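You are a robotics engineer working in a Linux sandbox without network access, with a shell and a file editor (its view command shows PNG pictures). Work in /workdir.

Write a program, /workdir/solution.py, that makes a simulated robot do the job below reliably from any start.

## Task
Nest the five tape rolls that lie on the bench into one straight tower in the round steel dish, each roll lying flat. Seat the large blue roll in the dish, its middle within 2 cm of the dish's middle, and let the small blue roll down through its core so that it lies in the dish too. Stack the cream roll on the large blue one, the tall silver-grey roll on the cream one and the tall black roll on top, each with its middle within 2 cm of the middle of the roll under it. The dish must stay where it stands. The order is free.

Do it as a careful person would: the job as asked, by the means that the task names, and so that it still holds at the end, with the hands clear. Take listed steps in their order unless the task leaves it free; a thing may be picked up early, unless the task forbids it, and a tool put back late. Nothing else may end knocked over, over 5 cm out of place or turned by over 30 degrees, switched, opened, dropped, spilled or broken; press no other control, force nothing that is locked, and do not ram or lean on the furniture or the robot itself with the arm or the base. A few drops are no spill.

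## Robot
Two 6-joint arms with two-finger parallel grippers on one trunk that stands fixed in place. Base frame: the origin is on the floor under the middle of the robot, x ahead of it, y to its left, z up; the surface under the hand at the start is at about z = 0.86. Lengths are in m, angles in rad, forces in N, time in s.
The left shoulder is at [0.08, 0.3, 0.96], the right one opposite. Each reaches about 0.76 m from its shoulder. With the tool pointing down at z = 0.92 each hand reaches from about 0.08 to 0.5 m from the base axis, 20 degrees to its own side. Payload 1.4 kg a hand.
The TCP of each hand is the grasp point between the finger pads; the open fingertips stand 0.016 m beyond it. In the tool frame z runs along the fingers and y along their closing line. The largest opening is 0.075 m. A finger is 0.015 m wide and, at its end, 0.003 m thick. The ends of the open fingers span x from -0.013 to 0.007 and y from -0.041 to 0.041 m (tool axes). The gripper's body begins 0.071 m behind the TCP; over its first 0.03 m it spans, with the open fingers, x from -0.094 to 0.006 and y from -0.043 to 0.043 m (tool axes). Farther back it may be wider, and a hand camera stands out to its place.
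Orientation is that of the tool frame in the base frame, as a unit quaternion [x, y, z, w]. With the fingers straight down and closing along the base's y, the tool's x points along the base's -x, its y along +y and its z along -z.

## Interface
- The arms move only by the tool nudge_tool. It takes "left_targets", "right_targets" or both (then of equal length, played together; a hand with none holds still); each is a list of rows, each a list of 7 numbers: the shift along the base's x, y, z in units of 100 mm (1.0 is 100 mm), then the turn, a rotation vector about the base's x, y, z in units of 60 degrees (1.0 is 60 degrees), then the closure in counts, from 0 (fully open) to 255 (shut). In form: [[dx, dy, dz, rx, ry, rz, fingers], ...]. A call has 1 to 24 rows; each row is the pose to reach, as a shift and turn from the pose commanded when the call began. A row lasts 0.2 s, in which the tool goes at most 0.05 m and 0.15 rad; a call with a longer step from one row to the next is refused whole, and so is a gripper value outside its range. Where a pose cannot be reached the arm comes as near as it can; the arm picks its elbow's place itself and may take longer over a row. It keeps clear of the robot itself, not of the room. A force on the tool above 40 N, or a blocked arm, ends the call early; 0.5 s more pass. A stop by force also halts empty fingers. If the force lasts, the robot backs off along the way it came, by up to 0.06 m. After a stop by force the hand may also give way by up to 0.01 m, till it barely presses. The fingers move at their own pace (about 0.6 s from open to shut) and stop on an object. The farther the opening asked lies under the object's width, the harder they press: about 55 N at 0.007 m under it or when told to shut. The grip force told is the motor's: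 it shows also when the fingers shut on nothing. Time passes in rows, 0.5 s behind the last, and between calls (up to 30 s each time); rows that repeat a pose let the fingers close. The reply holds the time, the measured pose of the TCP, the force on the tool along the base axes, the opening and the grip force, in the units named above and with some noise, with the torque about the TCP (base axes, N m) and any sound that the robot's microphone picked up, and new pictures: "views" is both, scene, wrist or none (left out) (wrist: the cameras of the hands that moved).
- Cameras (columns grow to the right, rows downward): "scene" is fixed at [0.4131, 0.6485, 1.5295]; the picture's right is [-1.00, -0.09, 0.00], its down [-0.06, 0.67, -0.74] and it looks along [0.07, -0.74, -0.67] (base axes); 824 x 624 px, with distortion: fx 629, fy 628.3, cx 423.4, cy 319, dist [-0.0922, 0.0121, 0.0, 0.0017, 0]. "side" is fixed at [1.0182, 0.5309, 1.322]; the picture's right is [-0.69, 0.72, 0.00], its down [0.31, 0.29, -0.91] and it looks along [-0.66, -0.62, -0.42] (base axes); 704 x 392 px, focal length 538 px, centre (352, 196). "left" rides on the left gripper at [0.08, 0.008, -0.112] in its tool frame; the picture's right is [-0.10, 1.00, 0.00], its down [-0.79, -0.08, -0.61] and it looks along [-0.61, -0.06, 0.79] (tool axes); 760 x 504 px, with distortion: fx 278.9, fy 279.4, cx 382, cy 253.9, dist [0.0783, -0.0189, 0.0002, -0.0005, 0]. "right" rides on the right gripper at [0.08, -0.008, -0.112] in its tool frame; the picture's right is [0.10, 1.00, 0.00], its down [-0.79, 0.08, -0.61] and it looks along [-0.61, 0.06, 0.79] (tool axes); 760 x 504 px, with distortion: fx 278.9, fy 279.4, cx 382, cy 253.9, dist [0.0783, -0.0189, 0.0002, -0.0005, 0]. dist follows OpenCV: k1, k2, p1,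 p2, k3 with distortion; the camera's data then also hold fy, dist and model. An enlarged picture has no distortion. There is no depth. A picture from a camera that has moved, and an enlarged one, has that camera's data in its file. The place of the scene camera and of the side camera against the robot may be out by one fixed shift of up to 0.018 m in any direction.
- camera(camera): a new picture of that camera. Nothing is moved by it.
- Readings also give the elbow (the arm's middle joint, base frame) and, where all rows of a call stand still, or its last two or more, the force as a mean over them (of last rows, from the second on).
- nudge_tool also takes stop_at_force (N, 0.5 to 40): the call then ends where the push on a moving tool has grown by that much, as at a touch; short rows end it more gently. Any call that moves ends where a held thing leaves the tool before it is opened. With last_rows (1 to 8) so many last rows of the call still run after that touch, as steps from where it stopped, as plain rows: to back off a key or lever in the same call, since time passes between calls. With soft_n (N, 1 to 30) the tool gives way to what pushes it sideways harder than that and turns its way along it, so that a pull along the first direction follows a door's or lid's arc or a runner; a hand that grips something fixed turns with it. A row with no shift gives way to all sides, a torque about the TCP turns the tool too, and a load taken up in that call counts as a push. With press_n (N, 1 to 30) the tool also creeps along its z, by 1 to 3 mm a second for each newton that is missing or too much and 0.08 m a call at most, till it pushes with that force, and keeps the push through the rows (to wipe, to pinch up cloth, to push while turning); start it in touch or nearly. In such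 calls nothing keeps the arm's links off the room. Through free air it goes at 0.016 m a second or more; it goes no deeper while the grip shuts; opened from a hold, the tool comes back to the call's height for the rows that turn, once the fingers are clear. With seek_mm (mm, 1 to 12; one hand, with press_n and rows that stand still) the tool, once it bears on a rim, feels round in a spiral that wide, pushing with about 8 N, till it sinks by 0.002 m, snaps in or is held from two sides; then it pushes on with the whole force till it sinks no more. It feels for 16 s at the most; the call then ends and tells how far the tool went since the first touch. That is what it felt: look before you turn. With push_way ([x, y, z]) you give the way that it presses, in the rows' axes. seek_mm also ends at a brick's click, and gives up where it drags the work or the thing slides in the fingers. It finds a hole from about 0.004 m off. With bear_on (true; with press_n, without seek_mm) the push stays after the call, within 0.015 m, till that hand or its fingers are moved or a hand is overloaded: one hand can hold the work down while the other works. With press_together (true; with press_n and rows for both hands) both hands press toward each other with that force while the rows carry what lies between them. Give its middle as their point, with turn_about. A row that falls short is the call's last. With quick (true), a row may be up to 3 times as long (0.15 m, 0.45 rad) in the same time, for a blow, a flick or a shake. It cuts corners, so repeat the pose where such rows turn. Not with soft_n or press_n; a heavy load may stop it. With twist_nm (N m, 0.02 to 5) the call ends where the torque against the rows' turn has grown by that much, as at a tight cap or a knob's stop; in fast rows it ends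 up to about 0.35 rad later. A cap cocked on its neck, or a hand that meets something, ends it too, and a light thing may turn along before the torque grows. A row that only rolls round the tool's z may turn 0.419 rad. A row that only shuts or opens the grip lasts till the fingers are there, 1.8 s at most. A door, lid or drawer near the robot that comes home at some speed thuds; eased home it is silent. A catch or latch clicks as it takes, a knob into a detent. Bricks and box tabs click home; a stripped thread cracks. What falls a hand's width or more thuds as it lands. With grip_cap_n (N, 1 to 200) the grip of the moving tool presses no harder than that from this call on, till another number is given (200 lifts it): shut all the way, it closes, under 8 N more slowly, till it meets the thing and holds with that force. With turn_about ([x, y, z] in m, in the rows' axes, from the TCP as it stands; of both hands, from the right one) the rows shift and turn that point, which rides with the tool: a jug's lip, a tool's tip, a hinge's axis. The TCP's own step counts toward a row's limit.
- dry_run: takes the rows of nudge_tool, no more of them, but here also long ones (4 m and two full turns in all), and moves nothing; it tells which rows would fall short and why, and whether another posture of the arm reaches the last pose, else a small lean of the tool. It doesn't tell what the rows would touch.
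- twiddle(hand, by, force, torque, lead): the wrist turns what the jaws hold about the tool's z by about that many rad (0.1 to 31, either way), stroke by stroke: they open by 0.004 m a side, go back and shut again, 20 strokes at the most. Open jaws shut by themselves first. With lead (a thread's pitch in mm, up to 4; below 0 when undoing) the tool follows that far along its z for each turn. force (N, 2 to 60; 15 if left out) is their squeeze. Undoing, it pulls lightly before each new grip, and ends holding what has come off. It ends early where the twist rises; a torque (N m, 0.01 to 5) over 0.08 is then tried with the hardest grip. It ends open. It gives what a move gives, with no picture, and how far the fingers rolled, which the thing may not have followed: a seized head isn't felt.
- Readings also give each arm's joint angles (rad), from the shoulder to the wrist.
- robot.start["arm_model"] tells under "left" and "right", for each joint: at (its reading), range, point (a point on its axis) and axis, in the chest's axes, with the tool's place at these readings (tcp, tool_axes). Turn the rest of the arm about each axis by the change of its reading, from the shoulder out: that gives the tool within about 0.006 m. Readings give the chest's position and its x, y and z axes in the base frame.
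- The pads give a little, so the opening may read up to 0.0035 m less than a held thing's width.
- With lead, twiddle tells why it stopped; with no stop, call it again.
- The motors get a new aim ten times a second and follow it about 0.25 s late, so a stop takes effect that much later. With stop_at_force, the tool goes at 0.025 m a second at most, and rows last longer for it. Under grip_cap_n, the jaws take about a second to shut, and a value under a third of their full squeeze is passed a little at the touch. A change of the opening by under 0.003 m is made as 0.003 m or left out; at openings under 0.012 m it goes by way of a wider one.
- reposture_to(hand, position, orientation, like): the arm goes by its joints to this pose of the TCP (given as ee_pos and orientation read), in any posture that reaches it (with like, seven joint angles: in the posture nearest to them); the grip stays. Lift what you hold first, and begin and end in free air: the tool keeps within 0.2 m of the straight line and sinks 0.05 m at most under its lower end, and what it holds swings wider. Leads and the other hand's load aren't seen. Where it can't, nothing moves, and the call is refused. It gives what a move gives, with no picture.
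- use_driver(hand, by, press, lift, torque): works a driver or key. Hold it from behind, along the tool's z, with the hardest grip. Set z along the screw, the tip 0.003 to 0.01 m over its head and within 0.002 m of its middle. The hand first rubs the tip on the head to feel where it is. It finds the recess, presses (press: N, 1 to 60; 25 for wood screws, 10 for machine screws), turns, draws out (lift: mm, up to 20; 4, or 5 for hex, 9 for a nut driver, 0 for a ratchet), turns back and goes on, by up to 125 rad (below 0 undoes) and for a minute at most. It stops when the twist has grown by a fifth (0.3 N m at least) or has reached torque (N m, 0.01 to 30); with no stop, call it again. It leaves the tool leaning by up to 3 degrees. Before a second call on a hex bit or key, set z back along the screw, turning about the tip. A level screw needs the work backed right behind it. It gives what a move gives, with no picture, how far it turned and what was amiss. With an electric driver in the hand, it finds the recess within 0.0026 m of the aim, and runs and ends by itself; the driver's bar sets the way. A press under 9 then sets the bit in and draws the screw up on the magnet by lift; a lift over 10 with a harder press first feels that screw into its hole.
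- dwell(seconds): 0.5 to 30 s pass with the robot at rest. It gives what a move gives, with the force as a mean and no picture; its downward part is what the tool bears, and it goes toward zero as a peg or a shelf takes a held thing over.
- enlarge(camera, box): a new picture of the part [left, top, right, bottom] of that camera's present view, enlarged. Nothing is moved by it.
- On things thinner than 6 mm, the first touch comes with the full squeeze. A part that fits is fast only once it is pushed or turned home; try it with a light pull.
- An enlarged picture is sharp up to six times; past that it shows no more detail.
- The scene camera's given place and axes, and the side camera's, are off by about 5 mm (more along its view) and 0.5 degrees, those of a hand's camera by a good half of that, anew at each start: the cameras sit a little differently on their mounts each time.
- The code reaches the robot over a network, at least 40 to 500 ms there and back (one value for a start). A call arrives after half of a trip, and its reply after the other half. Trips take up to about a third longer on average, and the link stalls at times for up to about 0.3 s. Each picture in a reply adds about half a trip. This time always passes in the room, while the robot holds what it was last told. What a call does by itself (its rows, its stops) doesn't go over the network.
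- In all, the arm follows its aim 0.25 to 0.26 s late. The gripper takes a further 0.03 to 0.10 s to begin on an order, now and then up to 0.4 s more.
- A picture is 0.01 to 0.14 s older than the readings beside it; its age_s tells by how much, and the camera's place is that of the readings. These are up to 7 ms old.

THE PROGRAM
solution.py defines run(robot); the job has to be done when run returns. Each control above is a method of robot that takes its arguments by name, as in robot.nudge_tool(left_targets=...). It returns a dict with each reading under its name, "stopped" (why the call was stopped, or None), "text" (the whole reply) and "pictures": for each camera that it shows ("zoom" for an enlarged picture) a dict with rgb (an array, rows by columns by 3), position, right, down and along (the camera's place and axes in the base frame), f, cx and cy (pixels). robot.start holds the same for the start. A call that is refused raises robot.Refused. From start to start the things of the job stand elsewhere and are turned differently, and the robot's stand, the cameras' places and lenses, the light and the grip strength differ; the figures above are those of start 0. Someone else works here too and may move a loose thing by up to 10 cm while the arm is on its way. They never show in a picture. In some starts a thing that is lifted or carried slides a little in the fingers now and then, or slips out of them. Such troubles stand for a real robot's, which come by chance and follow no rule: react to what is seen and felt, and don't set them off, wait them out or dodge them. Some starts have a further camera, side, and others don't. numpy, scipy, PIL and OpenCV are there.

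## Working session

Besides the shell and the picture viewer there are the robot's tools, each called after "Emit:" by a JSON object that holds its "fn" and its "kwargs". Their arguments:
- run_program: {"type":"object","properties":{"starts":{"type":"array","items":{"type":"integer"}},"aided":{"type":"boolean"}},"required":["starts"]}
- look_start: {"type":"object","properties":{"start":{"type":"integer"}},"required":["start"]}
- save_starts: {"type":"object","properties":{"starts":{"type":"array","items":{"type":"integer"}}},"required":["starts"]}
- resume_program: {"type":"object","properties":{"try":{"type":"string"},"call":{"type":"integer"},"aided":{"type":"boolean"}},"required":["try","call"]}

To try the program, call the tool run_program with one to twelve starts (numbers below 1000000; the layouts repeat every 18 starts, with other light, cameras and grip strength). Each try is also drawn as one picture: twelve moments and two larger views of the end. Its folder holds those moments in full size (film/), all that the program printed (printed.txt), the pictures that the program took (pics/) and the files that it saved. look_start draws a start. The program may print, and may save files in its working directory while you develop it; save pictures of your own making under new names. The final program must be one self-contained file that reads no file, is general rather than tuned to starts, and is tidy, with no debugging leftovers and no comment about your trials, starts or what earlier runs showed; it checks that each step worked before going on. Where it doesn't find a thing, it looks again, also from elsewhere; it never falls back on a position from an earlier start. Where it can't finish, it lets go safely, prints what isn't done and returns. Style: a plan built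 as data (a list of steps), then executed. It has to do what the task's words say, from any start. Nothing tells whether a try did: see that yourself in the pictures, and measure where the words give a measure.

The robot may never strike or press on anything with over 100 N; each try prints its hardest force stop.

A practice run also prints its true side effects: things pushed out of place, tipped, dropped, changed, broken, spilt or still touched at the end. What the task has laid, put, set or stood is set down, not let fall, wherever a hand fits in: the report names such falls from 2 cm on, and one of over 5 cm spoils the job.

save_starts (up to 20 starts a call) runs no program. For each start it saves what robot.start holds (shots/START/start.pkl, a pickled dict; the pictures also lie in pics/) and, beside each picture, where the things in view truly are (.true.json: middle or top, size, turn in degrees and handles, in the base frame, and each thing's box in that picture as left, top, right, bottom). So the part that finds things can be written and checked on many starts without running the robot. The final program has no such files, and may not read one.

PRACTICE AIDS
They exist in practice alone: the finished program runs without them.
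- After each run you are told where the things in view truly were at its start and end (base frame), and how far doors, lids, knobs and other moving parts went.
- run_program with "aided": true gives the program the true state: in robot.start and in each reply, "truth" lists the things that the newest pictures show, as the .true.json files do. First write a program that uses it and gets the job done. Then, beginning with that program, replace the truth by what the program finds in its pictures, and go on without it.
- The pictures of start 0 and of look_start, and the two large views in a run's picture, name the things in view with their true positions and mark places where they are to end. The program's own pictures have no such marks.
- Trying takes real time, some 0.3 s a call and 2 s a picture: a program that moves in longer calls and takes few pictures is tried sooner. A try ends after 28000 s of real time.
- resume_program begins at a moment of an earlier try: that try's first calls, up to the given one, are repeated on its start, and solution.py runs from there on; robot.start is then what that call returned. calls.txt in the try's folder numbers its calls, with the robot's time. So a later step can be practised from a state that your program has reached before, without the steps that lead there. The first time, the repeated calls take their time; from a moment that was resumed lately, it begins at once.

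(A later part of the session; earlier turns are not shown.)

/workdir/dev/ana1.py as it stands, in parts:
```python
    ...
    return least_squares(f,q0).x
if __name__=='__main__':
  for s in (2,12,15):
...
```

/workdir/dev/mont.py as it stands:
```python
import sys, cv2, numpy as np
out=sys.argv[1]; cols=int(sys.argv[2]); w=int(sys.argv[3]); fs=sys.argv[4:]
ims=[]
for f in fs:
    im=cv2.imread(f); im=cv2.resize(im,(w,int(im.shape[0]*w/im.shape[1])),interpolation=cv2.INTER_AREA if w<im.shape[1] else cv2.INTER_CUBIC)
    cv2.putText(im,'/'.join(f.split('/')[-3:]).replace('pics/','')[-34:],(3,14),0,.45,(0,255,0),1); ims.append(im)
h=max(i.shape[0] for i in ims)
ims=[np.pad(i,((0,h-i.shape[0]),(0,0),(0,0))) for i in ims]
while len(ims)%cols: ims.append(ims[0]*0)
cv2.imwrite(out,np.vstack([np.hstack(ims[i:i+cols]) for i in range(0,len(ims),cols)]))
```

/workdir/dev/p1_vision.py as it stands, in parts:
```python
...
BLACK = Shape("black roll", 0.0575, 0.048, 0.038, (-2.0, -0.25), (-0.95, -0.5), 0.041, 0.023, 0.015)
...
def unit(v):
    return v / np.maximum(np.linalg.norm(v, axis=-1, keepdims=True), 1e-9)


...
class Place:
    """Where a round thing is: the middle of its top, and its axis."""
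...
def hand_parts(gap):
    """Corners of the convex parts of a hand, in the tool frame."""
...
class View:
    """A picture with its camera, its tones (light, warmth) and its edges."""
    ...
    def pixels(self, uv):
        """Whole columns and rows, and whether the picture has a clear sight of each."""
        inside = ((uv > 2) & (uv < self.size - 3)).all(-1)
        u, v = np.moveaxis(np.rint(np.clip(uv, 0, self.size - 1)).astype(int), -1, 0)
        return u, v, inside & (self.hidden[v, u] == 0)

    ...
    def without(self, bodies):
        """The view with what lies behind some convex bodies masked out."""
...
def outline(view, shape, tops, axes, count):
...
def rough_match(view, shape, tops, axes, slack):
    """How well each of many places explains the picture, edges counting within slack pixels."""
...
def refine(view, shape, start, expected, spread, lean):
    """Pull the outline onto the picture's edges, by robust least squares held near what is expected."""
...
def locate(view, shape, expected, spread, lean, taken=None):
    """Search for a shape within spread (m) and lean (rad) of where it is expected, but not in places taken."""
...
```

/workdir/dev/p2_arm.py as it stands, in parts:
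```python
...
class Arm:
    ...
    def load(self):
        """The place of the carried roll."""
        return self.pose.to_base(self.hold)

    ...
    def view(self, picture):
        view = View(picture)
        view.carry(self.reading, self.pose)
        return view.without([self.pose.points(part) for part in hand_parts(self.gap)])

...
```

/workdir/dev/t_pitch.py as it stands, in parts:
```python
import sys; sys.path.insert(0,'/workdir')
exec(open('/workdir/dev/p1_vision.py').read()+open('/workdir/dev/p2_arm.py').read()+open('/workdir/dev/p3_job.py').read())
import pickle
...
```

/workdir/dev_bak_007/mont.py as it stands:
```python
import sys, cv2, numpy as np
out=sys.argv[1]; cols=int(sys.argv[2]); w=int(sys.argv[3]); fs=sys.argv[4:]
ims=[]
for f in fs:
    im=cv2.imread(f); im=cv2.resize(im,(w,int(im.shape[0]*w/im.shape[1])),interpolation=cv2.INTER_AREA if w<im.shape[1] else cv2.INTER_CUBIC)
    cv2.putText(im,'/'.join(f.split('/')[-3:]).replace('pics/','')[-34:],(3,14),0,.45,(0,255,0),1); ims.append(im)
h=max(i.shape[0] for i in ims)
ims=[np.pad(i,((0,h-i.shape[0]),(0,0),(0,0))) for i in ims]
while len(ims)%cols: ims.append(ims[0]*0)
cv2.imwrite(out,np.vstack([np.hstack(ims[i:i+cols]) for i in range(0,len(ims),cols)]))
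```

Emit:
{"fn": "resume_program", "kwargs": {"try": "012_start13", "call": 132, "aided": true}}

```text
start 13: the program ran to its end; ended at 295 s after 12 calls; force stops 0; side effects: duct tape is still touched; picture: runs/013_start13/film.png
truly, at the start (base frame, m): masking tape middle [0.459, -0.126, 0.872], turned -86.0 degrees; screw dish middle [0.411, 0.07, 0.881], turned -3.0 degrees; insulating tape middle [0.594, -0.195, 0.869], turned -72.0 degrees; masking tape middle [0.36, 0.24, 0.872], turned 8.0 degrees; duct tape middle [0.438, 0.394, 0.884], turned 157.0 degrees; duct tape middle [0.565, -0.37, 0.884], turned 169.0 degrees; sponge middle [0.61, 0.38, 0.876]; brass gear middle [0.63, 0.24, 0.866], turned -90.0 degrees; drive pulley middle [0.6, 0.185, 0.867], turned -90.0 degrees; nylon pinion middle [0.66, 0.175, 0.866], turned -90.0 degrees; stripped tape transport middle [0.615, 0.1, 0.868], turned -87.0 degrees; push rivet middle [0.624, -0.094, 0.863], turned -37.0 degrees; 2.5 x 4 mm tapping screw middle [0.631, -0.099, 0.863], turned -90.0 degrees; 3 x 8 mm tapping screw middle [0.617, -0.084, 0.862], turned 15.0 degrees; 2.5 x 4 mm tapping screw middle [0.624, -0.09, 0.863], turned -90.0 degrees; 2.5 x 4 mm tapping screw middle [0.629, -0.094, 0.863], turned -91.0 degrees
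truly, at the end (base frame, m): masking tape middle [0.409, 0.072, 0.886], turned -63.0 degrees; screw dish middle [0.411, 0.07, 0.881], turned -3.0 degrees; insulating tape middle [0.412, 0.07, 0.883], turned -27.0 degrees; masking tape middle [0.411, 0.069, 0.911], turned -1.0 degrees; duct tape middle [0.41, 0.071, 0.948], turned 112.0 degrees; duct tape middle [0.382, 0.117, 1.036], turned -155.0 degrees; 3 x 8 mm tapping screw middle [0.602, 0.002, 0.862], turned 169.0 degrees; stripped tape transport middle [0.615, 0.1, 0.868], turned -87.0 degrees; 3 x 6 mm tapping screw middle [0.608, 0.014, 0.862], turned -98.0 degrees; 3 x 6 mm countersunk screw middle [0.598, -0.023, 0.862], turned 124.0 degrees; 3 x 6 mm tapping screw middle [0.603, -0.016, 0.862], turned -22.0 degrees; 2.5 x 6 mm tapping screw middle [0.612, 0.001, 0.862], turned -58.0 degrees; drive pulley middle [0.6, 0.185, 0.867], turned -90.0 degrees; 3 x 6 mm tapping screw middle [0.615, -0.003, 0.862], turned -79.0 degrees; 3 x 8 mm tapping screw middle [0.606, -0.025, 0.862], turned -160.0 degrees; 2.5 x 6 mm flange screw middle [0.615, -0.01, 0.863], turned -97.0 degrees
truly, parts that move: input selector turns from -55 (shut) to 55 (open) degrees: -55 at the start, -55 to -55 on the way, -55 at the end; bath lid turns from 0 (shut) to 100 (open) degrees: -0 at the start, -0 to -0 on the way, -0 at the end; volume knob turns from -135 (shut) to 135 (open) degrees: -135 at the start, -135 to -135 on the way, -135 at the end; test key slides from 0 (shut) to 2 (open) mm: -0 at the start, -0 to -0 on the way, -0 at the end
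start t289.40 [ 397.6   97.1 1076.6] F [-3.0, -3.9, -4.7] (array([ 380.,  114., 1024.]), 6) [0.032] [0.906, 0.817, 0.0, 0.339, 1.351, 1.775, 0.3]
cam ['stopped', 'text', 'taken', 'truth', 'pictures'] [array([ 289.9,   20.7, 1116.1])] [array([410.,  71., 948.]), array([ 382.,  117., 1036.])]
cam ['stopped', 'text', 'taken', 'truth', 'pictures'] [array([ 290.1,   20.8, 1116.8])] [array([410.,  71., 948.]), array([ 382.,  117., 1036.])]
cam ['stopped', 'text', 'taken', 'truth', 'pictures'] [array([ 290.1,   20.8, 1116.8])] [array([410.,  71., 948.]), array([ 382.,  117., 1036.])]
cam ['stopped', 'text', 'taken', 'truth', 'pictures'] [array([ 290.1,   20.8, 1116.8])] [array([410.,  71., 948.]), array([ 382.,  117., 1036.])]
cam ['stopped', 'text', 'taken', 'truth', 'pictures'] [array([ 290.1,   20.8, 1116.8])] [array([410.,  71., 948.]), array([ 382.,  117., 1036.])]
cam ['stopped', 'text', 'taken', 'truth', 'pictures'] [array([ 290.1,   20.8, 1116.8])] [array([410.,  71., 948.]), array([ 382.,  117., 1036.])]
cam ['stopped', 'text', 'taken', 'truth', 'pictures'] [array([ 290.1,   20.8, 1116.8])] [array([410.,  71., 948.]), array([ 382.,  117., 1036.])]
cam ['stopped', 'text', 'taken', 'truth', 'pictures'] [array([ 290.1,   20.9, 1116.8])] [array([410.,  71., 948.]), array([ 382.,  117., 1036.])]
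cam ['stopped', 'text', 'taken', 'truth', 'pictures'] [array([ 290.1,   20.9, 1116.8])] [array([410.,  71., 948.]), array([ 382.,  117., 1036.])]
cam ['stopped', 'text', 'taken', 'truth', 'pictures'] [array([ 290.1,   20.9, 1116.8])] [array([410.,  71., 948.]), array([ 382.,  117., 1036.])]
cam ['stopped', 'text', 'taken', 'truth', 'pictures'] [array([ 290.1,   20.9, 1116.8])] [array([410.,  71., 948.]), array([ 382.,  117., 1036.])]
cam ['stopped', 'text', 'taken', 'truth', 'pictures'] [array([ 290.1,   20.9, 1116.8])] [array([410.,  71., 948.]), array([ 382.,  117., 1036.])]
```

```bash
cd /workdir && cat > solution.py <<'EOF'
import numpy as np
def tz(r):
    tr=[t for t in r.get('truth') or [] if t['name']=='duct tape']
    return np.array(max(tr,key=lambda t:t['centre'][2])['centre'])*1000 if tr else np.zeros(3)
def run(robot):
    np.set_printoptions(suppress=True,precision=0,linewidth=200)
    for d,n,still in (((14,-58,0),6,1),((15,14,0),2,1),((-8,-7,13),2,1),((0,0,-13),2,1),((-30,60,20),3,1),((30,-60,-20),6,4),((15,14,0),2,4),((-8,-7,13),2,4),((0,0,-13),2,4),((-30,60,20),3,4)):
        sh=[k/n for k in range(1,n)]+[(n-1+s)/n for s in (0.6,0.9,1)]+[1]*still
        r=robot.nudge_tool(right_targets=[[*(np.array(d)*s/100),0,0,0,255] for s in sh],views='wrist')
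        out=[(tz(r),np.array(r['pictures']['right']['position'])*1000)]
        for k in range(3):
            r=robot.camera(camera='right'); out.append((tz(r),np.array(r['pictures']['right']['position'])*1000))
        print(d,still,'true',*[a-out[-1][0] for a,b in out[:-1]],'read',*[b-out[-1][1] for a,b in out[:-1]],'off',out[-1][0]-out[-1][1])
EOF
```

```text
(no output)
```

Emit:
{"fn": "resume_program", "kwargs": {"try": "012_start13", "call": 132, "aided": true}}

```text
start 13: the program ran to its end; ended at 324 s after 40 calls; force stops 0; side effects: duct tape is still touched; picture: runs/014_start13/film.png
truly, at the start (base frame, m): masking tape middle [0.459, -0.126, 0.872], turned -86.0 degrees; screw dish middle [0.411, 0.07, 0.881], turned -3.0 degrees; insulating tape middle [0.594, -0.195, 0.869], turned -72.0 degrees; masking tape middle [0.36, 0.24, 0.872], turned 8.0 degrees; duct tape middle [0.438, 0.394, 0.884], turned 157.0 degrees; duct tape middle [0.565, -0.37, 0.884], turned 169.0 degrees; sponge middle [0.61, 0.38, 0.876]; brass gear middle [0.63, 0.24, 0.866], turned -90.0 degrees; drive pulley middle [0.6, 0.185, 0.867], turned -90.0 degrees; nylon pinion middle [0.66, 0.175, 0.866], turned -90.0 degrees; stripped tape transport middle [0.615, 0.1, 0.868], turned -87.0 degrees; push rivet middle [0.624, -0.094, 0.863], turned -37.0 degrees; 2.5 x 4 mm tapping screw middle [0.631, -0.099, 0.863], turned -90.0 degrees; 3 x 8 mm tapping screw middle [0.617, -0.084, 0.862], turned 15.0 degrees; 2.5 x 4 mm tapping screw middle [0.624, -0.09, 0.863], turned -90.0 degrees; 2.5 x 4 mm tapping screw middle [0.629, -0.094, 0.863], turned -91.0 degrees
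truly, at the end (base frame, m): masking tape middle [0.409, 0.072, 0.886], turned -63.0 degrees; screw dish middle [0.411, 0.07, 0.881], turned -3.0 degrees; insulating tape middle [0.412, 0.07, 0.883], turned -27.0 degrees; masking tape middle [0.411, 0.069, 0.911], turned -1.0 degrees; duct tape middle [0.41, 0.071, 0.948], turned 112.0 degrees; duct tape middle [0.393, 0.107, 1.044], turned -156.0 degrees; 3 x 8 mm tapping screw middle [0.602, 0.002, 0.862], turned 169.0 degrees; 3 x 6 mm tapping screw middle [0.608, 0.014, 0.862], turned -98.0 degrees; stripped tape transport middle [0.615, 0.1, 0.868], turned -87.0 degrees; 3 x 6 mm countersunk screw middle [0.598, -0.023, 0.862], turned 124.0 degrees; 3 x 6 mm tapping screw middle [0.603, -0.016, 0.862], turned -22.0 degrees; 2.5 x 6 mm tapping screw middle [0.612, 0.001, 0.862], turned -58.0 degrees; 3 x 8 mm tapping screw middle [0.606, -0.025, 0.862], turned -160.0 degrees; 3 x 6 mm tapping screw middle [0.615, -0.003, 0.862], turned -79.0 degrees; 3 x 6 mm flange screw middle [0.605, -0.038, 0.862], turned 58.0 degrees; 2.5 x 6 mm flange screw middle [0.615, -0.01, 0.863], turned -97.0 degrees
(14, -58, 0) 1 true [2. 2. 5.] [0. 0. 0.] [0. 0. 0.] read [0. 1. 1.] [0. 0. 0.] [0. 0. 0.] off [ 90. 101. -82.]
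(15, 14, 0) 1 true [0. 0. 0.] [0. 0. 0.] [0. 0. 0.] read [0. 0. 0.] [0. 0. 0.] [0. 0. 0.] off [ 91. 102. -78.]
(-8, -7, 13) 1 true [0. 0. 0.] [0. 0. 0.] [0. 0. 0.] read [0. 0. 0.] [0. 0. 0.] [0. 0. 0.] off [ 90. 100. -83.]
(0, 0, -13) 1 true [0. 0. 0.] [0. 0. 0.] [0. 0. 0.] read [0. 0. 0.] [0. 0. 0.] [0. 0. 0.] off [ 89. 100. -82.]
(-30, 60, 20) 1 true [ -7.  -8. -16.] [ -4.  -5. -22.] [-2. -2. -9.] read [-3. -4.  5.] [-0. -0. -1.] [-0. -0. -1.] off [ 92.  98. -78.]
(30, -60, -20) 4 true [0. 0. 0.] [0. 0. 0.] [0. 0. 0.] read [0. 0. 0.] [0. 0. 0.] [0. 0. 0.] off [ 90. 102. -82.]
(15, 14, 0) 4 true [0. 0. 0.] [0. 0. 0.] [0. 0. 0.] read [-0.  0. -0.] [-0.  0. -0.] [ 0.  0. -0.] off [ 90. 103. -78.]
(-8, -7, 13) 4 true [0. 0. 0.] [0. 0. 0.] [0. 0. 0.] read [ 0.  0. -0.] [ 0.  0. -0.] [0. 0. 0.] off [ 89. 102. -82.]
(0, 0, -13) 4 true [0. 0. 0.] [0. 0. 0.] [0. 0. 0.] read [0. 0. 0.] [0. 0. 0.] [0. 0. 0.] off [ 90. 102. -82.]
(-30, 60, 20) 4 true [ -8.  -9. -21.] [ -5.  -5. -23.] [ -2.  -2. -11.] read [-3. -4.  1.] [-0. -0. -2.] [-0. -0. -1.] off [ 91.  98. -79.]
```

```bash
cd /workdir && cat > solution.py <<'EOF'
import numpy as np
def tz(r):
    tr=[t for t in r.get('truth') or [] if t['name']=='duct tape']
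    return np.array(max(tr,key=lambda t:t['centre'][2])['centre'])*1000 if tr else np.zeros(3)
def run(robot):
    np.set_printoptions(suppress=True,precision=0,linewidth=200)
    def show(r): print('%.1f'%r['t'],np.array(r['right_ee_pos'])*1000,tz(r),r['right_joint angles'],r['right_force'],r['stopped'])
    for d,n,still in (((14,-58,0),6,1),((-23,67,20),3,1)):
        sh=[k/n for k in range(1,n)]+[(n-1+s)/n for s in (0.6,0.9,1)]+[1]*still
        r=robot.nudge_tool(right_targets=[[*(np.array(d)*s/100),0,0,0,255] for s in sh],views='wrist'); show(r)
        print([l for l in r['text'].split('\n') if not l.startswith(('left_','right_','chest','t:'))])
    for k in range(6):
        show(robot.nudge_tool(right_targets=[[0,0,0,0,0,0,255]],views='wrist'))
EOF
```

```text
(no output)
```

Emit:
{"fn": "resume_program", "kwargs": {"try": "012_start13", "call": 132, "aided": true}}

```text
start 13: the program ran to its end; ended at 301 s after 8 calls; force stops 0; side effects: duct tape is still touched; picture: runs/015_start13/film.png
truly, at the start (base frame, m): masking tape middle [0.459, -0.126, 0.872], turned -86.0 degrees; screw dish middle [0.411, 0.07, 0.881], turned -3.0 degrees; insulating tape middle [0.594, -0.195, 0.869], turned -72.0 degrees; masking tape middle [0.36, 0.24, 0.872], turned 8.0 degrees; duct tape middle [0.438, 0.394, 0.884], turned 157.0 degrees; duct tape middle [0.565, -0.37, 0.884], turned 169.0 degrees; sponge middle [0.61, 0.38, 0.876]; brass gear middle [0.63, 0.24, 0.866], turned -90.0 degrees; drive pulley middle [0.6, 0.185, 0.867], turned -90.0 degrees; nylon pinion middle [0.66, 0.175, 0.866], turned -90.0 degrees; stripped tape transport middle [0.615, 0.1, 0.868], turned -87.0 degrees; push rivet middle [0.624,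 -0.094, 0.863], turned -37.0 degrees; 2.5 x 4 mm tapping screw middle [0.631, -0.099, 0.863], turned -90.0 degrees; 3 x 8 mm tapping screw middle [0.617, -0.084, 0.862], turned 15.0 degrees; 2.5 x 4 mm tapping screw middle [0.624, -0.09, 0.863], turned -90.0 degrees; 2.5 x 4 mm tapping screw middle [0.629, -0.094, 0.863], turned -91.0 degrees
truly, at the end (base frame, m): masking tape middle [0.409, 0.072, 0.886], turned -63.0 degrees; screw dish middle [0.411, 0.07, 0.881], turned -3.0 degrees; insulating tape middle [0.412, 0.07, 0.883], turned -27.0 degrees; masking tape middle [0.411, 0.069, 0.911], turned -1.0 degrees; duct tape middle [0.41, 0.071, 0.948], turned 112.0 degrees; duct tape middle [0.377, 0.11, 1.049], turned -153.0 degrees; 3 x 8 mm tapping screw middle [0.602, 0.002, 0.862], turned 169.0 degrees; stripped tape transport middle [0.615, 0.1, 0.868], turned -87.0 degrees; 3 x 6 mm tapping screw middle [0.608, 0.014, 0.862], turned -98.0 degrees; 3 x 6 mm countersunk screw middle [0.598, -0.023, 0.862], turned 124.0 degrees; 3 x 6 mm tapping screw middle [0.603, -0.016, 0.862], turned -22.0 degrees; 2.5 x 6 mm tapping screw middle [0.612, 0.001, 0.862], turned -58.0 degrees; 3 x 8 mm tapping screw middle [0.606, -0.025, 0.862], turned -160.0 degrees; 3 x 6 mm tapping screw middle [0.615, -0.003, 0.862], turned -79.0 degrees; 3 x 6 mm flange screw middle [0.605, -0.038, 0.862], turned 58.0 degrees; drive pulley middle [0.6, 0.185, 0.867], turned -90.0 degrees
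292.2 [ 408.   36. 1064.] [ 392.   63. 1030.] [0.798, 0.508, 0.0, 0.918, 1.112, 1.721, 0.216] [4.5, 6.9, 3.2] None
["right joints allow a turn about the tool's z of: [1.745, -2.269]"]
293.7 [ 390.   85. 1089.] [ 371.  102. 1029.] [0.904, 0.759, 0.0, 0.386, 1.37, 1.773, 0.297] [-3.2, -5.5, -6.4] None
['right hand out of reach, approached as far as the arm can: row 3 (row 3: joint 4 at its end (1 is at the shoulder); short by 0.008 m and 0.0 rad)', "right joints allow a turn about the tool's z of: [0.0, -0.175]"]
294.8 [ 393.   89. 1088.] [ 377.  110. 1046.] [0.904, 0.766, 0.0, 0.384, 1.353, 1.773, 0.297] [-3.3, -4.9, -5.6] None
295.9 [ 393.   89. 1090.] [ 377.  110. 1049.] [0.904, 0.766, 0.0, 0.375, 1.353, 1.773, 0.297] [-3.2, -3.7, -4.9] None
297.1 [ 393.   89. 1090.] [ 377.  110. 1049.] [0.904, 0.766, 0.0, 0.375, 1.353, 1.773, 0.297] [-3.8, -3.9, -5.6] None
298.2 [ 393.   89. 1090.] [ 377.  110. 1049.] [0.904, 0.766, 0.0, 0.375, 1.353, 1.773, 0.297] [-2.4, -4.6, -5.2] None
299.3 [ 393.   89. 1090.] [ 377.  110. 1049.] [0.904, 0.766, 0.0, 0.375, 1.353, 1.773, 0.297] [-2.8, -3.9, -4.8] None
300.4 [ 393.   89. 1090.] [ 377.  110. 1049.] [0.904, 0.766, 0.0, 0.375, 1.353, 1.773, 0.297] [-3.2, -4.5, -5.2] None
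```

```bash
cd /workdir && grep -n "fit#\(8[0-9]\|9[0-9]\|1[01][0-9]\|12[0-9]\) \|TROUBLE\|^[0-9]* [A-Z]" runs/012_start5/log.txt | awk -F: '$1>205' | cut -d: -f2- | cut -c1-170 | head -70; grep -c "out of reach" runs/012_*/log.txt runs/009_*/log.txt
```

```text
111 SURVEY
115 ROUTE black 
115 PICK right black 
117   fit#80 black e0.91 c1.0 m7.0 OK d [-6 1 -6] ax [1.2 0.5] err [4 -4 -6] T[520 -422 908] t0
118   fit#81 black e0.86 c1.0 m6.1 OK d [0 2 -0] ax [ 0. -0.] err [6 -1 -0] T[520 -422 908] t0
119   fit#82 black e0.84 c1.0 m3.7 OK d [-0 1 0] ax [-0.3 -0.1] err [6 -0 0] T[520 -422 908] t0
120   fit#83 black e0.88 c1.0 m3.0 OK d [-0 -1 -0] ax [0.1 0.1] err [6 -1 -0] T[520 -422 908] t0
122   fit#84 black e0.57 c1.0 m0.8 NO d [0 -1 -0] ax [ 4.6 -0.9] err [11 0 1] T[503 -422 919] t5
122   fit#85 black e0.00 c0.0 m-0.0 NO d [0 0 0] ax [ 4.7 -0.8] err [11 1 -9] T[503 -422 919] t5 hold [-6 -48 -4] [50.1 -0. ]
122 PUT right black
124   fit#86 black e0.54 c1.0 m0.6 NO d [1 -1 0] ax [-0.7 -2. ] err [12 -4 3] T[573 -42 1064] t1
124   fit#87 black e0.00 c0.0 m-0.0 NO d [0 0 0] ax [-0.4 -1.5] err [11 -3 -7] T[573 -42 1064] t1 hold [-6 -48 -4] [50.1 -0. ]
124 TROUBLE the black roll has slid out of sight
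124 CLEAR_HANDS
124 PUT_DOWN right 
125   fit#88 black e0.54 c1.0 m0.6 NO d [1 -1 -0] ax [0.5 0.6] err [11 -4 1] T[454 -260 944] t1
125   fit#89 black e0.00 c0.0 m-0.0 NO d [0 0 0] ax [0.6 0.8] err [10 -2 -9] T[454 -260 944] t1 hold [-6 -48 -4] [50.1 -0. ]
125 LET_DOWN right  0.0822
126   fit#90 black e0.55 c1.0 m0.6 NO d [1 -1 -0] ax [-0.9 -0.1] err [10 -4 0] T[456 -265 936] t1
126   fit#91 black e0.00 c0.0 m-0.0 NO d [0 0 0] ax [-0.7  0. ] err [9 -3 -9] T[456 -265 936] t1 hold [-6 -48 -4] [50.1 -0. ]
127   fit#92 black e0.53 c1.0 m0.5 NO d [1 -1 -0] ax [-0.  -0.2] err [10 -2 0] T[458 -265 923] t1
127   fit#93 black e0.00 c0.0 m-0.0 NO d [0 0 0] ax [-0.3 -0. ] err [9 -1 -10] T[458 -265 923] t1 hold [-6 -48 -4] [50.1 -0. ]
128   fit#94 black e0.55 c1.0 m0.7 NO d [1 -1 -0] ax [ 0.4 -0.3] err [10 -3 -0] T[456 -265 910] t0
128   fit#95 black e0.00 c0.0 m-0.0 NO d [0 0 0] ax [ 0.1 -0.1] err [10 -2 -10] T[456 -265 910] t0 hold [-6 -48 -4] [50.1 -0. ]
129   fit#96 black e0.54 c1.0 m0.6 NO d [1 -1 -0] ax [-1.5 -0.6] err [10 -3 -1] T[461 -264 910] t2
129   fit#97 black e0.00 c0.0 m-0.0 NO d [0 0 0] ax [-1.2 -0.4] err [9 -2 -10] T[461 -264 910] t2 hold [-6 -48 -4] [50.1 -0. ]
130   fit#98 black e0.53 c1.0 m0.5 NO d [1 -1 -0] ax [-2.3 -0.6] err [9 -2 -1] T[464 -264 911] t3
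130   fit#99 black e0.45 c1.0 m0.0 NO d [-5 1 4] ax [-4.3  5.9] err [4 -0 -7] T[464 -264 911] t3 hold [-6 -48 -4] [50.1 -0. ]
131   fit#100 black e0.53 c1.0 m0.5 NO d [1 -1 -1] ax [-1.7 -0.5] err [10 -3 -1] T[463 -264 910] t2
131   fit#101 black e0.00 c0.0 m-0.0 NO d [0 0 0] ax [-1.9 -0.3] err [9 -2 -10] T[463 -264 910] t2 hold [-6 -48 -4] [50.1 -0. ]
132   fit#102 black e0.53 c1.0 m0.5 NO d [1 -1 -1] ax [ 0.3 -0.1] err [10 -2 -1] T[459 -265 909] t1
132   fit#103 black e0.00 c0.0 m-0.0 NO d [0 0 0] ax [0.1 0.1] err [9 -1 -11] T[459 -265 909] t1 hold [-6 -48 -4] [50.1 -0. ]
133   fit#104 black e0.54 c1.0 m0.6 NO d [1 -1 -1] ax [ 0.  -0.1] err [10 -2 -1] T[459 -265 909] t1
133   fit#105 black e0.00 c0.0 m-0.0 NO d [0 0 0] ax [-0.   0.1] err [9 -1 -11] T[459 -265 909] t1 hold [-6 -48 -4] [50.1 -0. ]
133 RELEASE right  0.014
133 TRUE drop1 t1
137 SURVEY
139   fit#106 dish* e0.94 c0.6 m1.3 OK d [-0 -0 -0] ax [-0. -0.] err [9 -6 -0] T[539 15 902] t0
140   fit#107 silve e0.92 c1.0 m8.1 OK d [-0 0 -1] ax [-0.6 -0.6] err [9 -4 -2] T[540 15 972] t0
141   fit#108 black e0.94 c1.0 m8.7 OK d [-3 -2 -6] ax [-0.4 -0.5] err [8 -5 -6] T[456 -264 908] t0
141 ROUTE black 
141 PICK right black 
143   fit#109 black e0.93 c1.0 m7.1 OK d [-3 1 -0] ax [ 0.1 -0.4] err [8 -5 -0] T[456 -264 908] t0
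144   fit#110 black e0.88 c1.0 m6.5 OK d [-0 0 0] ax [-0.  0.] err [7 -5 0] T[456 -264 908] t0
145   fit#111 black e0.84 c1.0 m2.8 OK d [-0 -1 -0] ax [0. 0.] err [7 -5 -0] T[456 -264 908] t0
147   fit#112 black e0.73 c1.0 m1.8 OK d [1 -1 -0] ax [4.  0.7] err [10 -4 1] T[443 -270 925] t4
147   fit#113 black e0.00 c0.0 m-0.0 NO d [0 0 0] ax [4.1 0.9] err [9 -3 -9] T[443 -270 925] t4 hold [-4 -49 -3] [50.1 -0.1]
147 PUT right black
149   fit#114 black e0.68 c1.0 m2.0 OK d [-1 -0 1] ax [-0.6 -1.6] err [10 -5 3] T[573 -39 1060] t0
149   fit#115 black e0.00 c0.0 m-0.0 NO d [0 0 0] ax [-0.3 -1.2] err [10 -5 -7] T[573 -39 1060] t0 hold [-4 -49 -4] [49.6 -0.3]
149   fit#116 silve e0.90 c0.9 m4.3 OK d [4 2 4] ax [-0.2 -0.8] err [13 -2 3] T[540 15 972] t0
149 LET_DOWN right  0.5659 
150   fit#117 black e0.67 c1.0 m2.0 OK d [-0 -1 0] ax [-0.7  0.1] err [6 -7 1] T[545 17 1060] t1
150   fit#118 black e0.00 c0.0 m-0.0 NO d [0 0 0] ax [-0.3  0.3] err [6 -6 -9] T[545 17 1060] t1 hold [-4 -50 -5] [49.3 -0.3]
151   fit#119 black e0.78 c1.0 m2.9 OK d [0 -1 0] ax [0.7 0.9] err [6 -7 2] T[543 17 1042] t2 hold [-4 -50 -5] [49.3  0. ]
152   fit#120 black e0.88 c1.0 m2.9 OK d [-0 -0 -1] ax [1.2 0.7] err [6 -7 1] T[543 18 1022] t2 hold [-3 -50 -5] [49.8 -0.1]
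153   fit#121 black e0.74 c1.0 m2.6 OK d [0 0 0] ax [-0.7 -0.6] err [6 -7 1] T[543 18 1021] t1
153   fit#122 black e0.00 c0.0 m-0.0 NO d [0 0 0] ax [-0.7 -0.6] err [6 -8 -10] T[543 18 1021] t1 hold [-3 -50 -5] [49.8 -0.1]
154   fit#123 black e0.74 c1.0 m2.6 OK d [0 0 0] ax [-0.7 -0.5] err [6 -8 1] T[543 18 1021] t1
154   fit#124 black e0.00 c0.0 m-0.0 NO d [0 0 0] ax [-0.6 -0.5] err [6 -8 -9] T[543 18 1021] t1 hold [-3 -50 -5] [49.7 -0. ]
154 RELEASE right  0.014
154 TRUE drop2 t1
156 CLEAR_HANDS
159 SURVEY
161   fit#125 dish* e0.93 c0.6 m1.3 OK d [-0 -0 -0] ax [-0. -0.] err [9 -6 -0] T[539 15 902] t0
162   fit#126 black e0.95 c1.0 m8.5 OK d [1 5 -4] ax [-0.1 -0.6] err [7 -3 -5] T[543 18 1020] t0
runs/012_start11/log.txt:0
runs/012_start12/log.txt:1
runs/012_start13/log.txt:2
runs/012_start5/log.txt:1
runs/012_start8/log.txt:0
runs/012_start9/log.txt:0
runs/009_start10/log.txt:0
runs/009_start2/log.txt:0
runs/009_start3/log.txt:0
runs/009_start5/log.txt:0
runs/009_start6/log.txt:0
runs/009_start7/log.txt:1
```

```bash
cd /workdir && python3 dev/mont.py /tmp/m.png 2 700 runs/012_start5/fits/083.jpg runs/012_start5/fits/084.jpg runs/012_start5/fits/086.jpg runs/012_start5/fits/114.jpg; grep -h -B2 -A2 "out of reach" runs/012_*/log.txt | cut -c1-260
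```

```text
140 PUT right black
141   move r 9 ask [0 0 24] got [1 -1 21] z942 F4 gap 18.6/255  
142   move r 18 ask [-121 247 115] got [-111 238 123] z1065 F3 gap 18.6/255  right hand out of reach, approached as far as the arm can: row 14 (row 14: the arm can't take that pose from this posture; short by 0.009 m and 0.017 rad)
142   fit#96 black e0.81 c1.0 m5.0 OK d [1 -0 0] ax [ 0.3 -1.5] err [6 20 5] T[473 32 1061] t2 hold [-7 -49 -6] [32.9  0.8]
142   fit#97 silve e0.85 c0.3 m2.6 OK d [6 -1 6] ax [-1.3  0.4] err [6 19 5] T[420 75 972] t0
--
0 CLEAR_HANDS
1   move l 14 ask [0 0 70] got [-17 -1 62] z955 F7 gap 75.0/0  left hand out of reach, approached as far as the arm can: row 10 (row 10: joint 4 at its end (1 is at the shoulder); short by 0.011 m and 0.0 rad)
2   move l 16 ask [-233 1 15] got [-231 2 15] z970 F2 gap 75.0/0  
3   move r 9 ask [0 0 70] got [-0 0 64] z950 F2 gap 75.0/0  
--
136 TRUE drop18 t1
137   move r 5 ask [0 0 0] got [-1 -1 20] z1070 F10 gap 33.8/140  
138   move r 9 ask [-27 -23 48] got [-1 2 48] z1118 F4 gap 33.8/140  right hand out of reach, approached as far as the arm can: row 8 (row 8: joint 4 at its end (1 is at the shoulder); short by 0.003 m and 0.0 rad)
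138 CLEAR_HANDS
139   move r 23 ask [-185 -323 -113] got [-208 -350 -120] z998 F2 gap 33.8/140  
--
106 RELEASE left  0.014
106 TRUE drop1 t0
107   move l 5 ask [0 0 0] got [-1 -1 -0] z955 F1 gap 34.5/138  left hand out of reach, approached as far as the arm can: row 1 (row 1: the arm can't take that pose from this posture; short by 0.0 m and 0.087 rad)
108   move l 9 ask [0 0 33] got [6 -3 60] z1016 F4 gap 34.5/138  
108 CLEAR_HANDS
```

View /tmp/m.png

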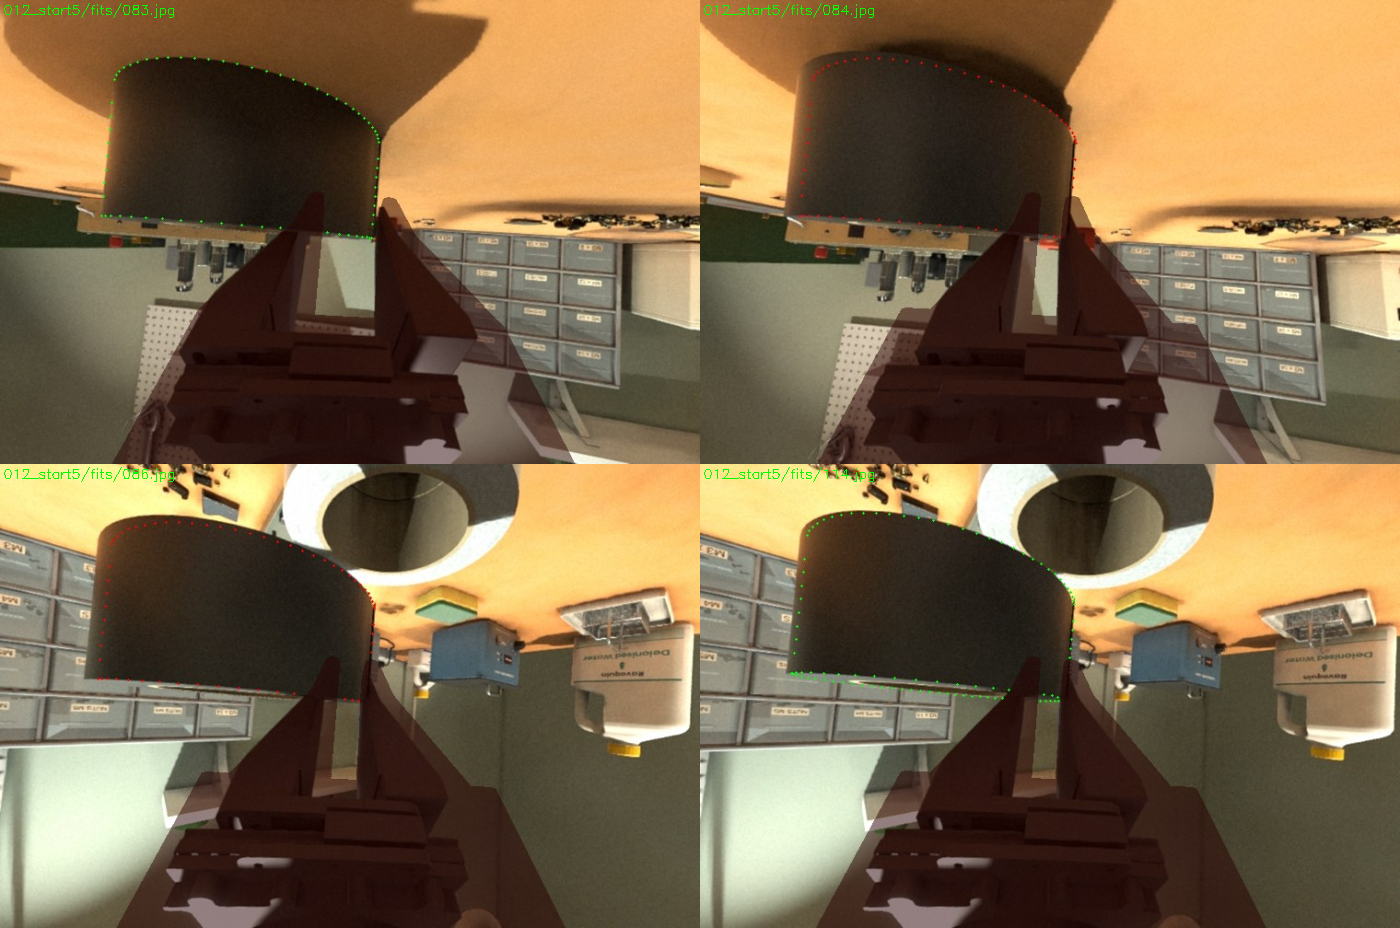

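```bash
cd /workdir && ls runs/012_start5/pics | sed -n '1,400p' | grep -n "right.png" | tail -32 | tr '\n' ' '; cat runs/012_start5/pics/$(ls runs/012_start5/pics | grep "right.json" | tail -3 | head -1); ls dev
```

```text
76:064_right.png 78:065_right.png 80:067_right.png 82:068_right.png 84:069_right.png 86:071_right.png 88:072_right.png 166:144_right.png 168:145_right.png 170:146_right.png 172:148_right.png 174:150_right.png 176:152_right.png 178:154_right.png 180:155_right.png 182:156_right.png 184:157_right.png 186:158_right.png 188:160_right.png 190:161_right.png 192:162_right.png 194:163_right.png 204:174_right.png 206:175_right.png 208:176_right.png 210:178_right.png 212:181_right.png 214:182_right.png 216:183_right.png 218:184_right.png 220:185_right.png 222:187_right.png {"position": [0.4068, -0.0263, 1.0355], "right": [-0.5887, 0.8066, -0.054], "down": [0.0318, 0.0898, 0.9955], "along": [0.8078, 0.5843, -0.0785], "f": 278.9, "cx": 382.0, "cy": 253.9, "fy": 279.4, "dist": [0.0783, -0.0189, 0.0002, -0.0005, 0], "model": "radial", "age_s": 0.023}ana1.py
ana2.py
build.sh
ctx.sh
dig.py
ds.py
err.pkl
explib.py
fing.py
geom0.py
geom1.py
kin0.py
mont.py
p1_vision.py
p2_arm.py
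p3_job.py
p4_debug.py
t_arm.py
t_lag.py
t_nest.py
t_pitch.py
t_plan.py
t_scene.py
t_scene2.py
t_score.py
t_score2.py
t_z.py
vis.py
```

```bash
cd /workdir && cat > dev/t_held.py <<'EOF'
import sys,json,time
exec(open('/workdir/dev/p1_vision.py').read()); exec(open('/workdir/dev/p2_arm.py').read()); exec(open('/workdir/dev/p3_job.py').read())
np.set_printoptions(suppress=True,precision=1,linewidth=200)
def held_view(path,gap):
    pic=json.load(open(path.replace('.png','.json'))); pic['rgb']=cv2.imread(path)[:,:,::-1]
    s=-1 if 'right' in path else 1
    along=unit(np.array([-0.61,-0.061*s,0.79])); right=unit(np.array([-0.1*s,0.995,0])); right=unit(right-along*(right@along))
    pic.update(position=[0.08,0.008*s,-0.112],right=right,down=np.cross(along,right),along=along)
    v=View(pic); v.rgb=pic['rgb']; return v.without(hand_parts(gap))
def draw(view,shape,fit,name):
    im=view.rgb[:,:,::-1].copy(); L=outline(view,shape,fit.place.top[None],fit.place.axis[None],64)[0]
    for u in L.pixels[L.facing&view.pixels(L.pixels)[2]]: cv2.circle(im,(int(round(u[0])),int(round(u[1]))),2,(0,255,0) if fit.sure else (0,0,255),-1)
    cv2.imwrite(name,im)
if __name__=='__main__':
  for n in (150,152,154,156,178,181):
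    v=held_view('/workdir/runs/012_start5/pics/%d_right.png'%n,0.019)
    p=np.radians(50.1); exp=Place(np.array([-6,-48,-4])/1000,np.array([-np.sin(p),0,-np.cos(p)]))
    for sp,le in ((0.005,0.06),(0.01,0.12),(0.025,0.35)):
        t=time.time(); f=locate(v,BLACK,exp,sp,le)
        print(n,sp,'e%.2f m%.1f'%(f.edges,f.merit),f.place.top*1000,np.degrees([np.arctan2(-f.place.axis[0],-f.place.axis[2]),f.place.axis[1]]),'%.1fs'%(time.time()-t))
        draw(v,BLACK,f,'/tmp/h_%d_%d.jpg'%(n,sp*1000))
EOF
python3 dev/t_held.py
```

```text
150 0.005 e0.59 m0.9 [ -5.9 -48.5  -4.1] [50.3  0.2] 0.1s
150 0.01 e0.58 m0.9 [ -6.  -48.5  -4.1] [50.2  0.2] 0.2s
150 0.025 e0.58 m0.9 [ -6.  -48.5  -3.9] [50.3  0.2] 0.5s
152 0.005 e0.57 m0.8 [ -6.3 -48.7  -4.1] [49.7 -0. ] 0.1s
152 0.01 e0.58 m0.9 [ -6.3 -48.7  -3.5] [50.1 -0.1] 0.2s
152 0.025 e0.51 m1.0 [-36.  -79.1  28.7] [45.4  6.1] 0.4s
154 0.005 e0.60 m1.0 [ -6.3 -48.6  -3.8] [49.9  0.1] 0.1s
154 0.01 e0.60 m1.0 [ -6.3 -48.6  -3.8] [49.9  0.1] 0.1s
154 0.025 e0.60 m1.0 [ -6.3 -48.6  -3.8] [49.9  0.1] 0.5s
156 0.005 e0.61 m1.1 [ -6.  -48.5  -3.7] [50.2  0.1] 0.1s
156 0.01 e0.61 m1.1 [ -6.  -48.6  -3.4] [50.4  0.1] 0.2s
156 0.025 e0.61 m1.0 [ -5.9 -48.5  -3.3] [50.5  0. ] 0.4s
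178 0.005 e0.53 m0.8 [ -5.4 -55.1   1.7] [47.4  2.5] 0.1s
178 0.01 e0.51 m0.6 [ -5.2 -55.5   1.9] [46.7  1.8] 0.1s
178 0.025 e0.49 m0.2 [ -6.4 -48.9  -2.6] [50.3  0.3] 0.5s
181 0.005 e0.52 m0.5 [ -6.2 -48.9  -4. ] [49.6  0.2] 0.1s
181 0.01 e0.50 m0.5 [ -5.9 -55.1   4.6] [46.8  0.4] 0.1s
181 0.025 e0.52 m0.5 [ -6.3 -48.8  -4.1] [49.5  0.3] 0.5s
```

```bash
cd /workdir && cat > dev/t_held2.py <<'EOF'
exec(open('/workdir/dev/t_held.py').read().split("if __name__")[0])
rng=np.random.default_rng(1)
for n in (150,152,178):
    v=held_view('/workdir/runs/012_start5/pics/%d_right.png'%n,0.019)
    p=np.radians(50.1); exp=Place(np.array([-6,-48,-4])/1000,np.array([-np.sin(p),0,-np.cos(p)]))
    tops=exp.top+rng.uniform(-1,1,(60000,3))*0.008; axes=unit(exp.axis+rng.uniform(-1,1,(60000,3))*0.08)
    s=rough_match(v,BLACK,tops,axes,4); o=np.argsort(-s)[:40]
    fits=[(refine(v,BLACK,Place(tops[k],axes[k]),exp,0.02,0.2),s[k]) for k in o]
    fits.sort(key=lambda f:-f[0].edges)
    for f,sc in fits[:3]: print(n,'e%.2f m%.1f s%.2f'%(f.edges,f.merit,sc),f.place.top*1000,np.degrees([np.arctan2(-f.place.axis[0],-f.place.axis[2]),f.place.axis[1]]), 'rough',[round(rough_match(v,BLACK,f.place.top[None],f.place.axis[None],k)[0],2) for k in (6,4,2.5,1.5)])
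    print('  exp rough',[round(rough_match(v,BLACK,exp.top[None],exp.axis[None],k)[0],2) for k in (6,4,2.5,1.5)], 'best',s[o[:3]]*100)
    draw(v,BLACK,fits[0][0],'/tmp/h_%d.jpg'%n)
    cv2.imwrite('/tmp/e_%d.jpg'%n,np.uint8(v.edge_gaps.min(0)<0.5)*255)
EOF
python3 dev/t_held2.py; python3 dev/mont.py /tmp/m.png 2 700 /tmp/h_152.jpg /tmp/e_152.jpg /tmp/h_178.jpg /tmp/e_178.jpg
```

```text
150 e0.43 m-0.2 s1.23 [ -5.8 -54.9   0.4] [46.8  3. ] rough [np.float64(0.99), np.float64(0.91), np.float64(0.77), np.float64(0.58)]
150 e0.40 m-0.8 s1.24 [ -4.4 -53.4  -1.2] [46.   2.9] rough [np.float64(1.33), np.float64(1.23), np.float64(1.06), np.float64(0.82)]
150 e0.40 m-0.9 s1.21 [ -5.6 -55.1   0.2] [45.5  3.4] rough [np.float64(1.32), np.float64(1.23), np.float64(1.05), np.float64(0.81)]
  exp rough [np.float64(0.81), np.float64(0.77), np.float64(0.69), np.float64(0.55)] best [124.2 123.9 123.4]
152 e0.47 m0.2 s1.23 [ -5.9 -55.9   2. ] [47.1  3.1] rough [np.float64(0.98), np.float64(0.9), np.float64(0.76), np.float64(0.56)]
152 e0.46 m0.1 s1.20 [ -7.3 -48.2   4.1] [46.1  1.3] rough [np.float64(1.3), np.float64(1.21), np.float64(1.04), np.float64(0.78)]
152 e0.45 m0.0 s1.20 [ -5.6 -51.5   2.4] [46.3  2.4] rough [np.float64(1.29), np.float64(1.19), np.float64(1.02), np.float64(0.78)]
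  exp rough [np.float64(0.79), np.float64(0.75), np.float64(0.66), np.float64(0.54)] best [124.3 124.  123.8]
178 e0.54 m0.9 s1.26 [ -5.4 -55.5   2.2] [46.8  2.1] rough [np.float64(1.0), np.float64(0.94), np.float64(0.82), np.float64(0.65)]
178 e0.50 m0.8 s1.23 [ -5.8 -56.2   3.6] [46.9  3.7] rough [np.float64(1.35), np.float64(1.27), np.float64(1.1), np.float64(0.87)]
178 e0.49 m0.6 s1.26 [ -5.6 -55.9   2.8] [46.9  3.1] rough [np.float64(1.35), np.float64(1.26), np.float64(1.1), np.float64(0.86)]
  exp rough [np.float64(0.77), np.float64(0.71), np.float64(0.6), np.float64(0.43)] best [127.8 127.2 126.9]
```

View /tmp/m.png

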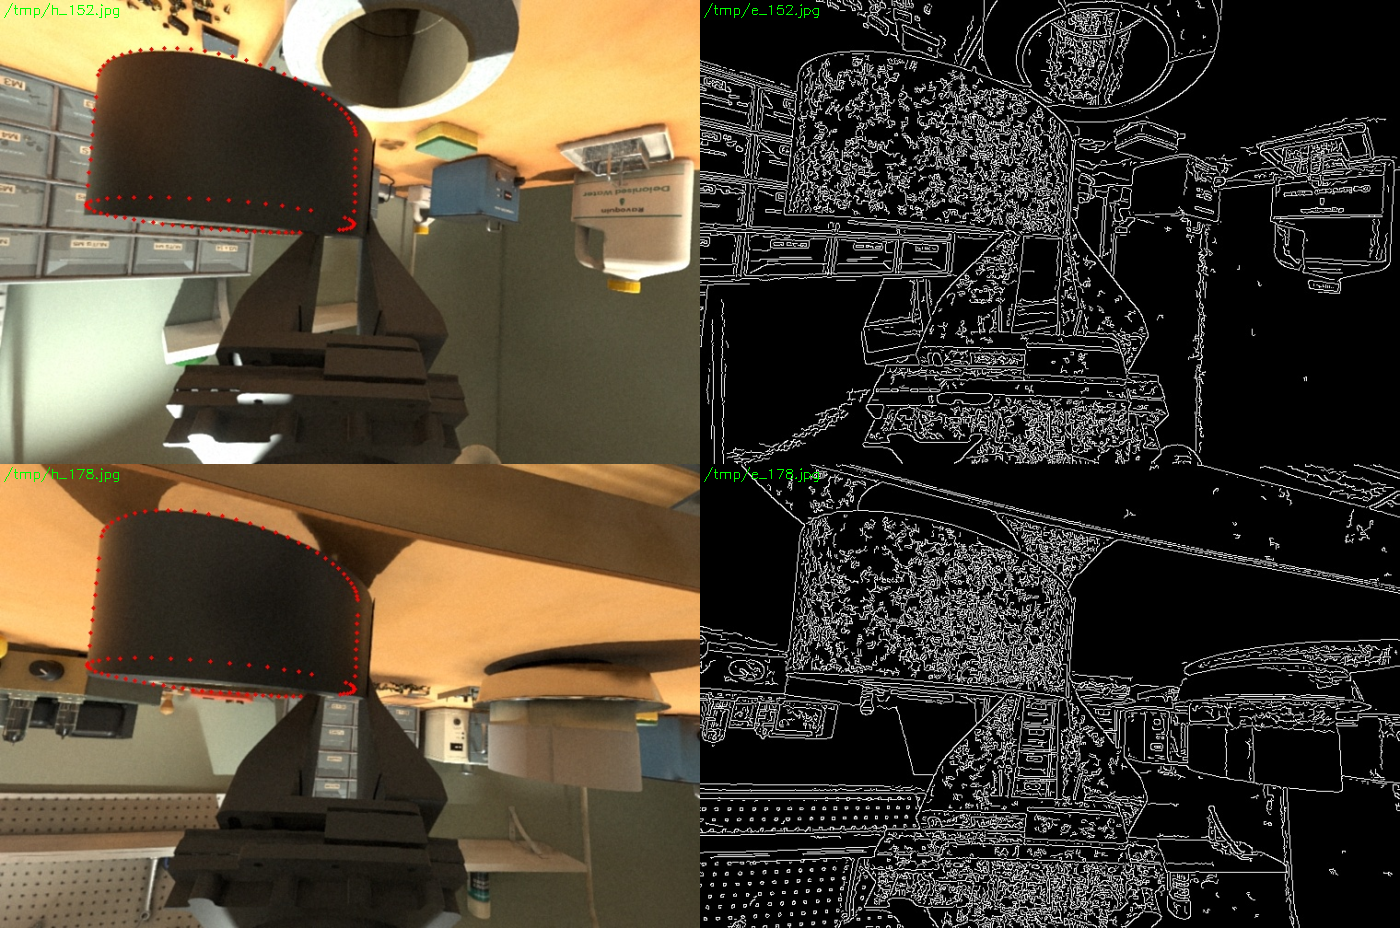

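```bash
cd /workdir && for d in runs/*; do n=$(ls $d/fits/*.pkl 2>/dev/null | wc -l); [ $n -gt 0 ] && echo -n "$d:$n "; done; echo; cat dev/t_score2.py | head -40; ls shots | tr '\n' ' '; cat dev/t_scene2.py | head -50; df -h /workdir | tail -1
```

```text
runs/005_start0:40 runs/006_start0:269 runs/006_start1:239 
import pickle,numpy as np
np.set_printoptions(suppress=True,precision=2,linewidth=200)
P,N=pickle.load(open('/tmp/pn.pkl','rb'))
print('noise',np.percentile([x['noise'] for x in P],[0,50,100])*100)
def rep(name,fn):
    p=np.array([fn(x) for x in P]); n=np.array([fn(x) for x in N])
    print('%-28s P'%name,np.percentile(p,[0,2,10,50]),'N',np.percentile(n,[50,90,98,100]),'overlap',(n>np.percentile(p,2)).mean().round(3),(p<np.percentile(n,98)).mean().round(3))
rep('old',lambda x:x['e'])
for s0 in (.02,.04):
  for sg in (1,1.5):
    rep(f'str {s0} {sg}',lambda x:np.mean(x['found']*x['s']**2/(x['s']**2+s0**2)*np.exp(-(x['off']/sg)**2)))
    rep(f'dir {s0} {sg}',lambda x:np.mean(x['found']*x['gn']**2/(x['gn']**2+s0**2/4+8*x['gt']**2)*np.exp(-(x['off']/sg)**2)))
  for k in (4,10,25): rep(f'onlydir {s0} {k}',lambda x:np.mean(x['gn']**2/(x['gn']**2+s0**2/4+k*x['gt']**2)))
0 1 10 11 12 13 14 15 16 17 2 3 4 5 6 7 8 9 exec(open('dev/p1_vision.py').read())
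import pickle,json,time,sys
np.set_printoptions(suppress=True,precision=1,linewidth=200)
order=[BLUE,DISH,SMALL,CREAM,GREY,BLACK]
cam=sys.argv[1]
for s in range(18):
    d=pickle.load(open(f'shots/{s}/start.pkl','rb')); T=json.load(open(f'shots/{s}/pics/000_scene.true.json'))['things']
    t0=time.time(); v=View(d['pictures'][cam]); line=''
    for sh,th in zip(order,T):
        tr=np.r_[th['centre'][:2],th['foot_top_z'][1]]
        fits=scan_bench(v,sh)
        good=[f for f in fits if across(f.place.top-tr)<.035]; bad=[f for f in fits if across(f.place.top-tr)>=.035]
        g=good[0] if good else None; b=bad[0] if bad else None
        line+=' | '+('%.2f %.2f'%(g.edges,g.colour) if g else '---- ----')+(' (%.2f %.1f)'%(b.edges,b.colour) if b else '           ')+('!' if not g or not g.sure or (b and b.merit>g.merit) else ' ')
    print('%2d'%s,line,round(time.time()-t0,1))
/dev/vda        252G  3.9G   78G   5% /
```

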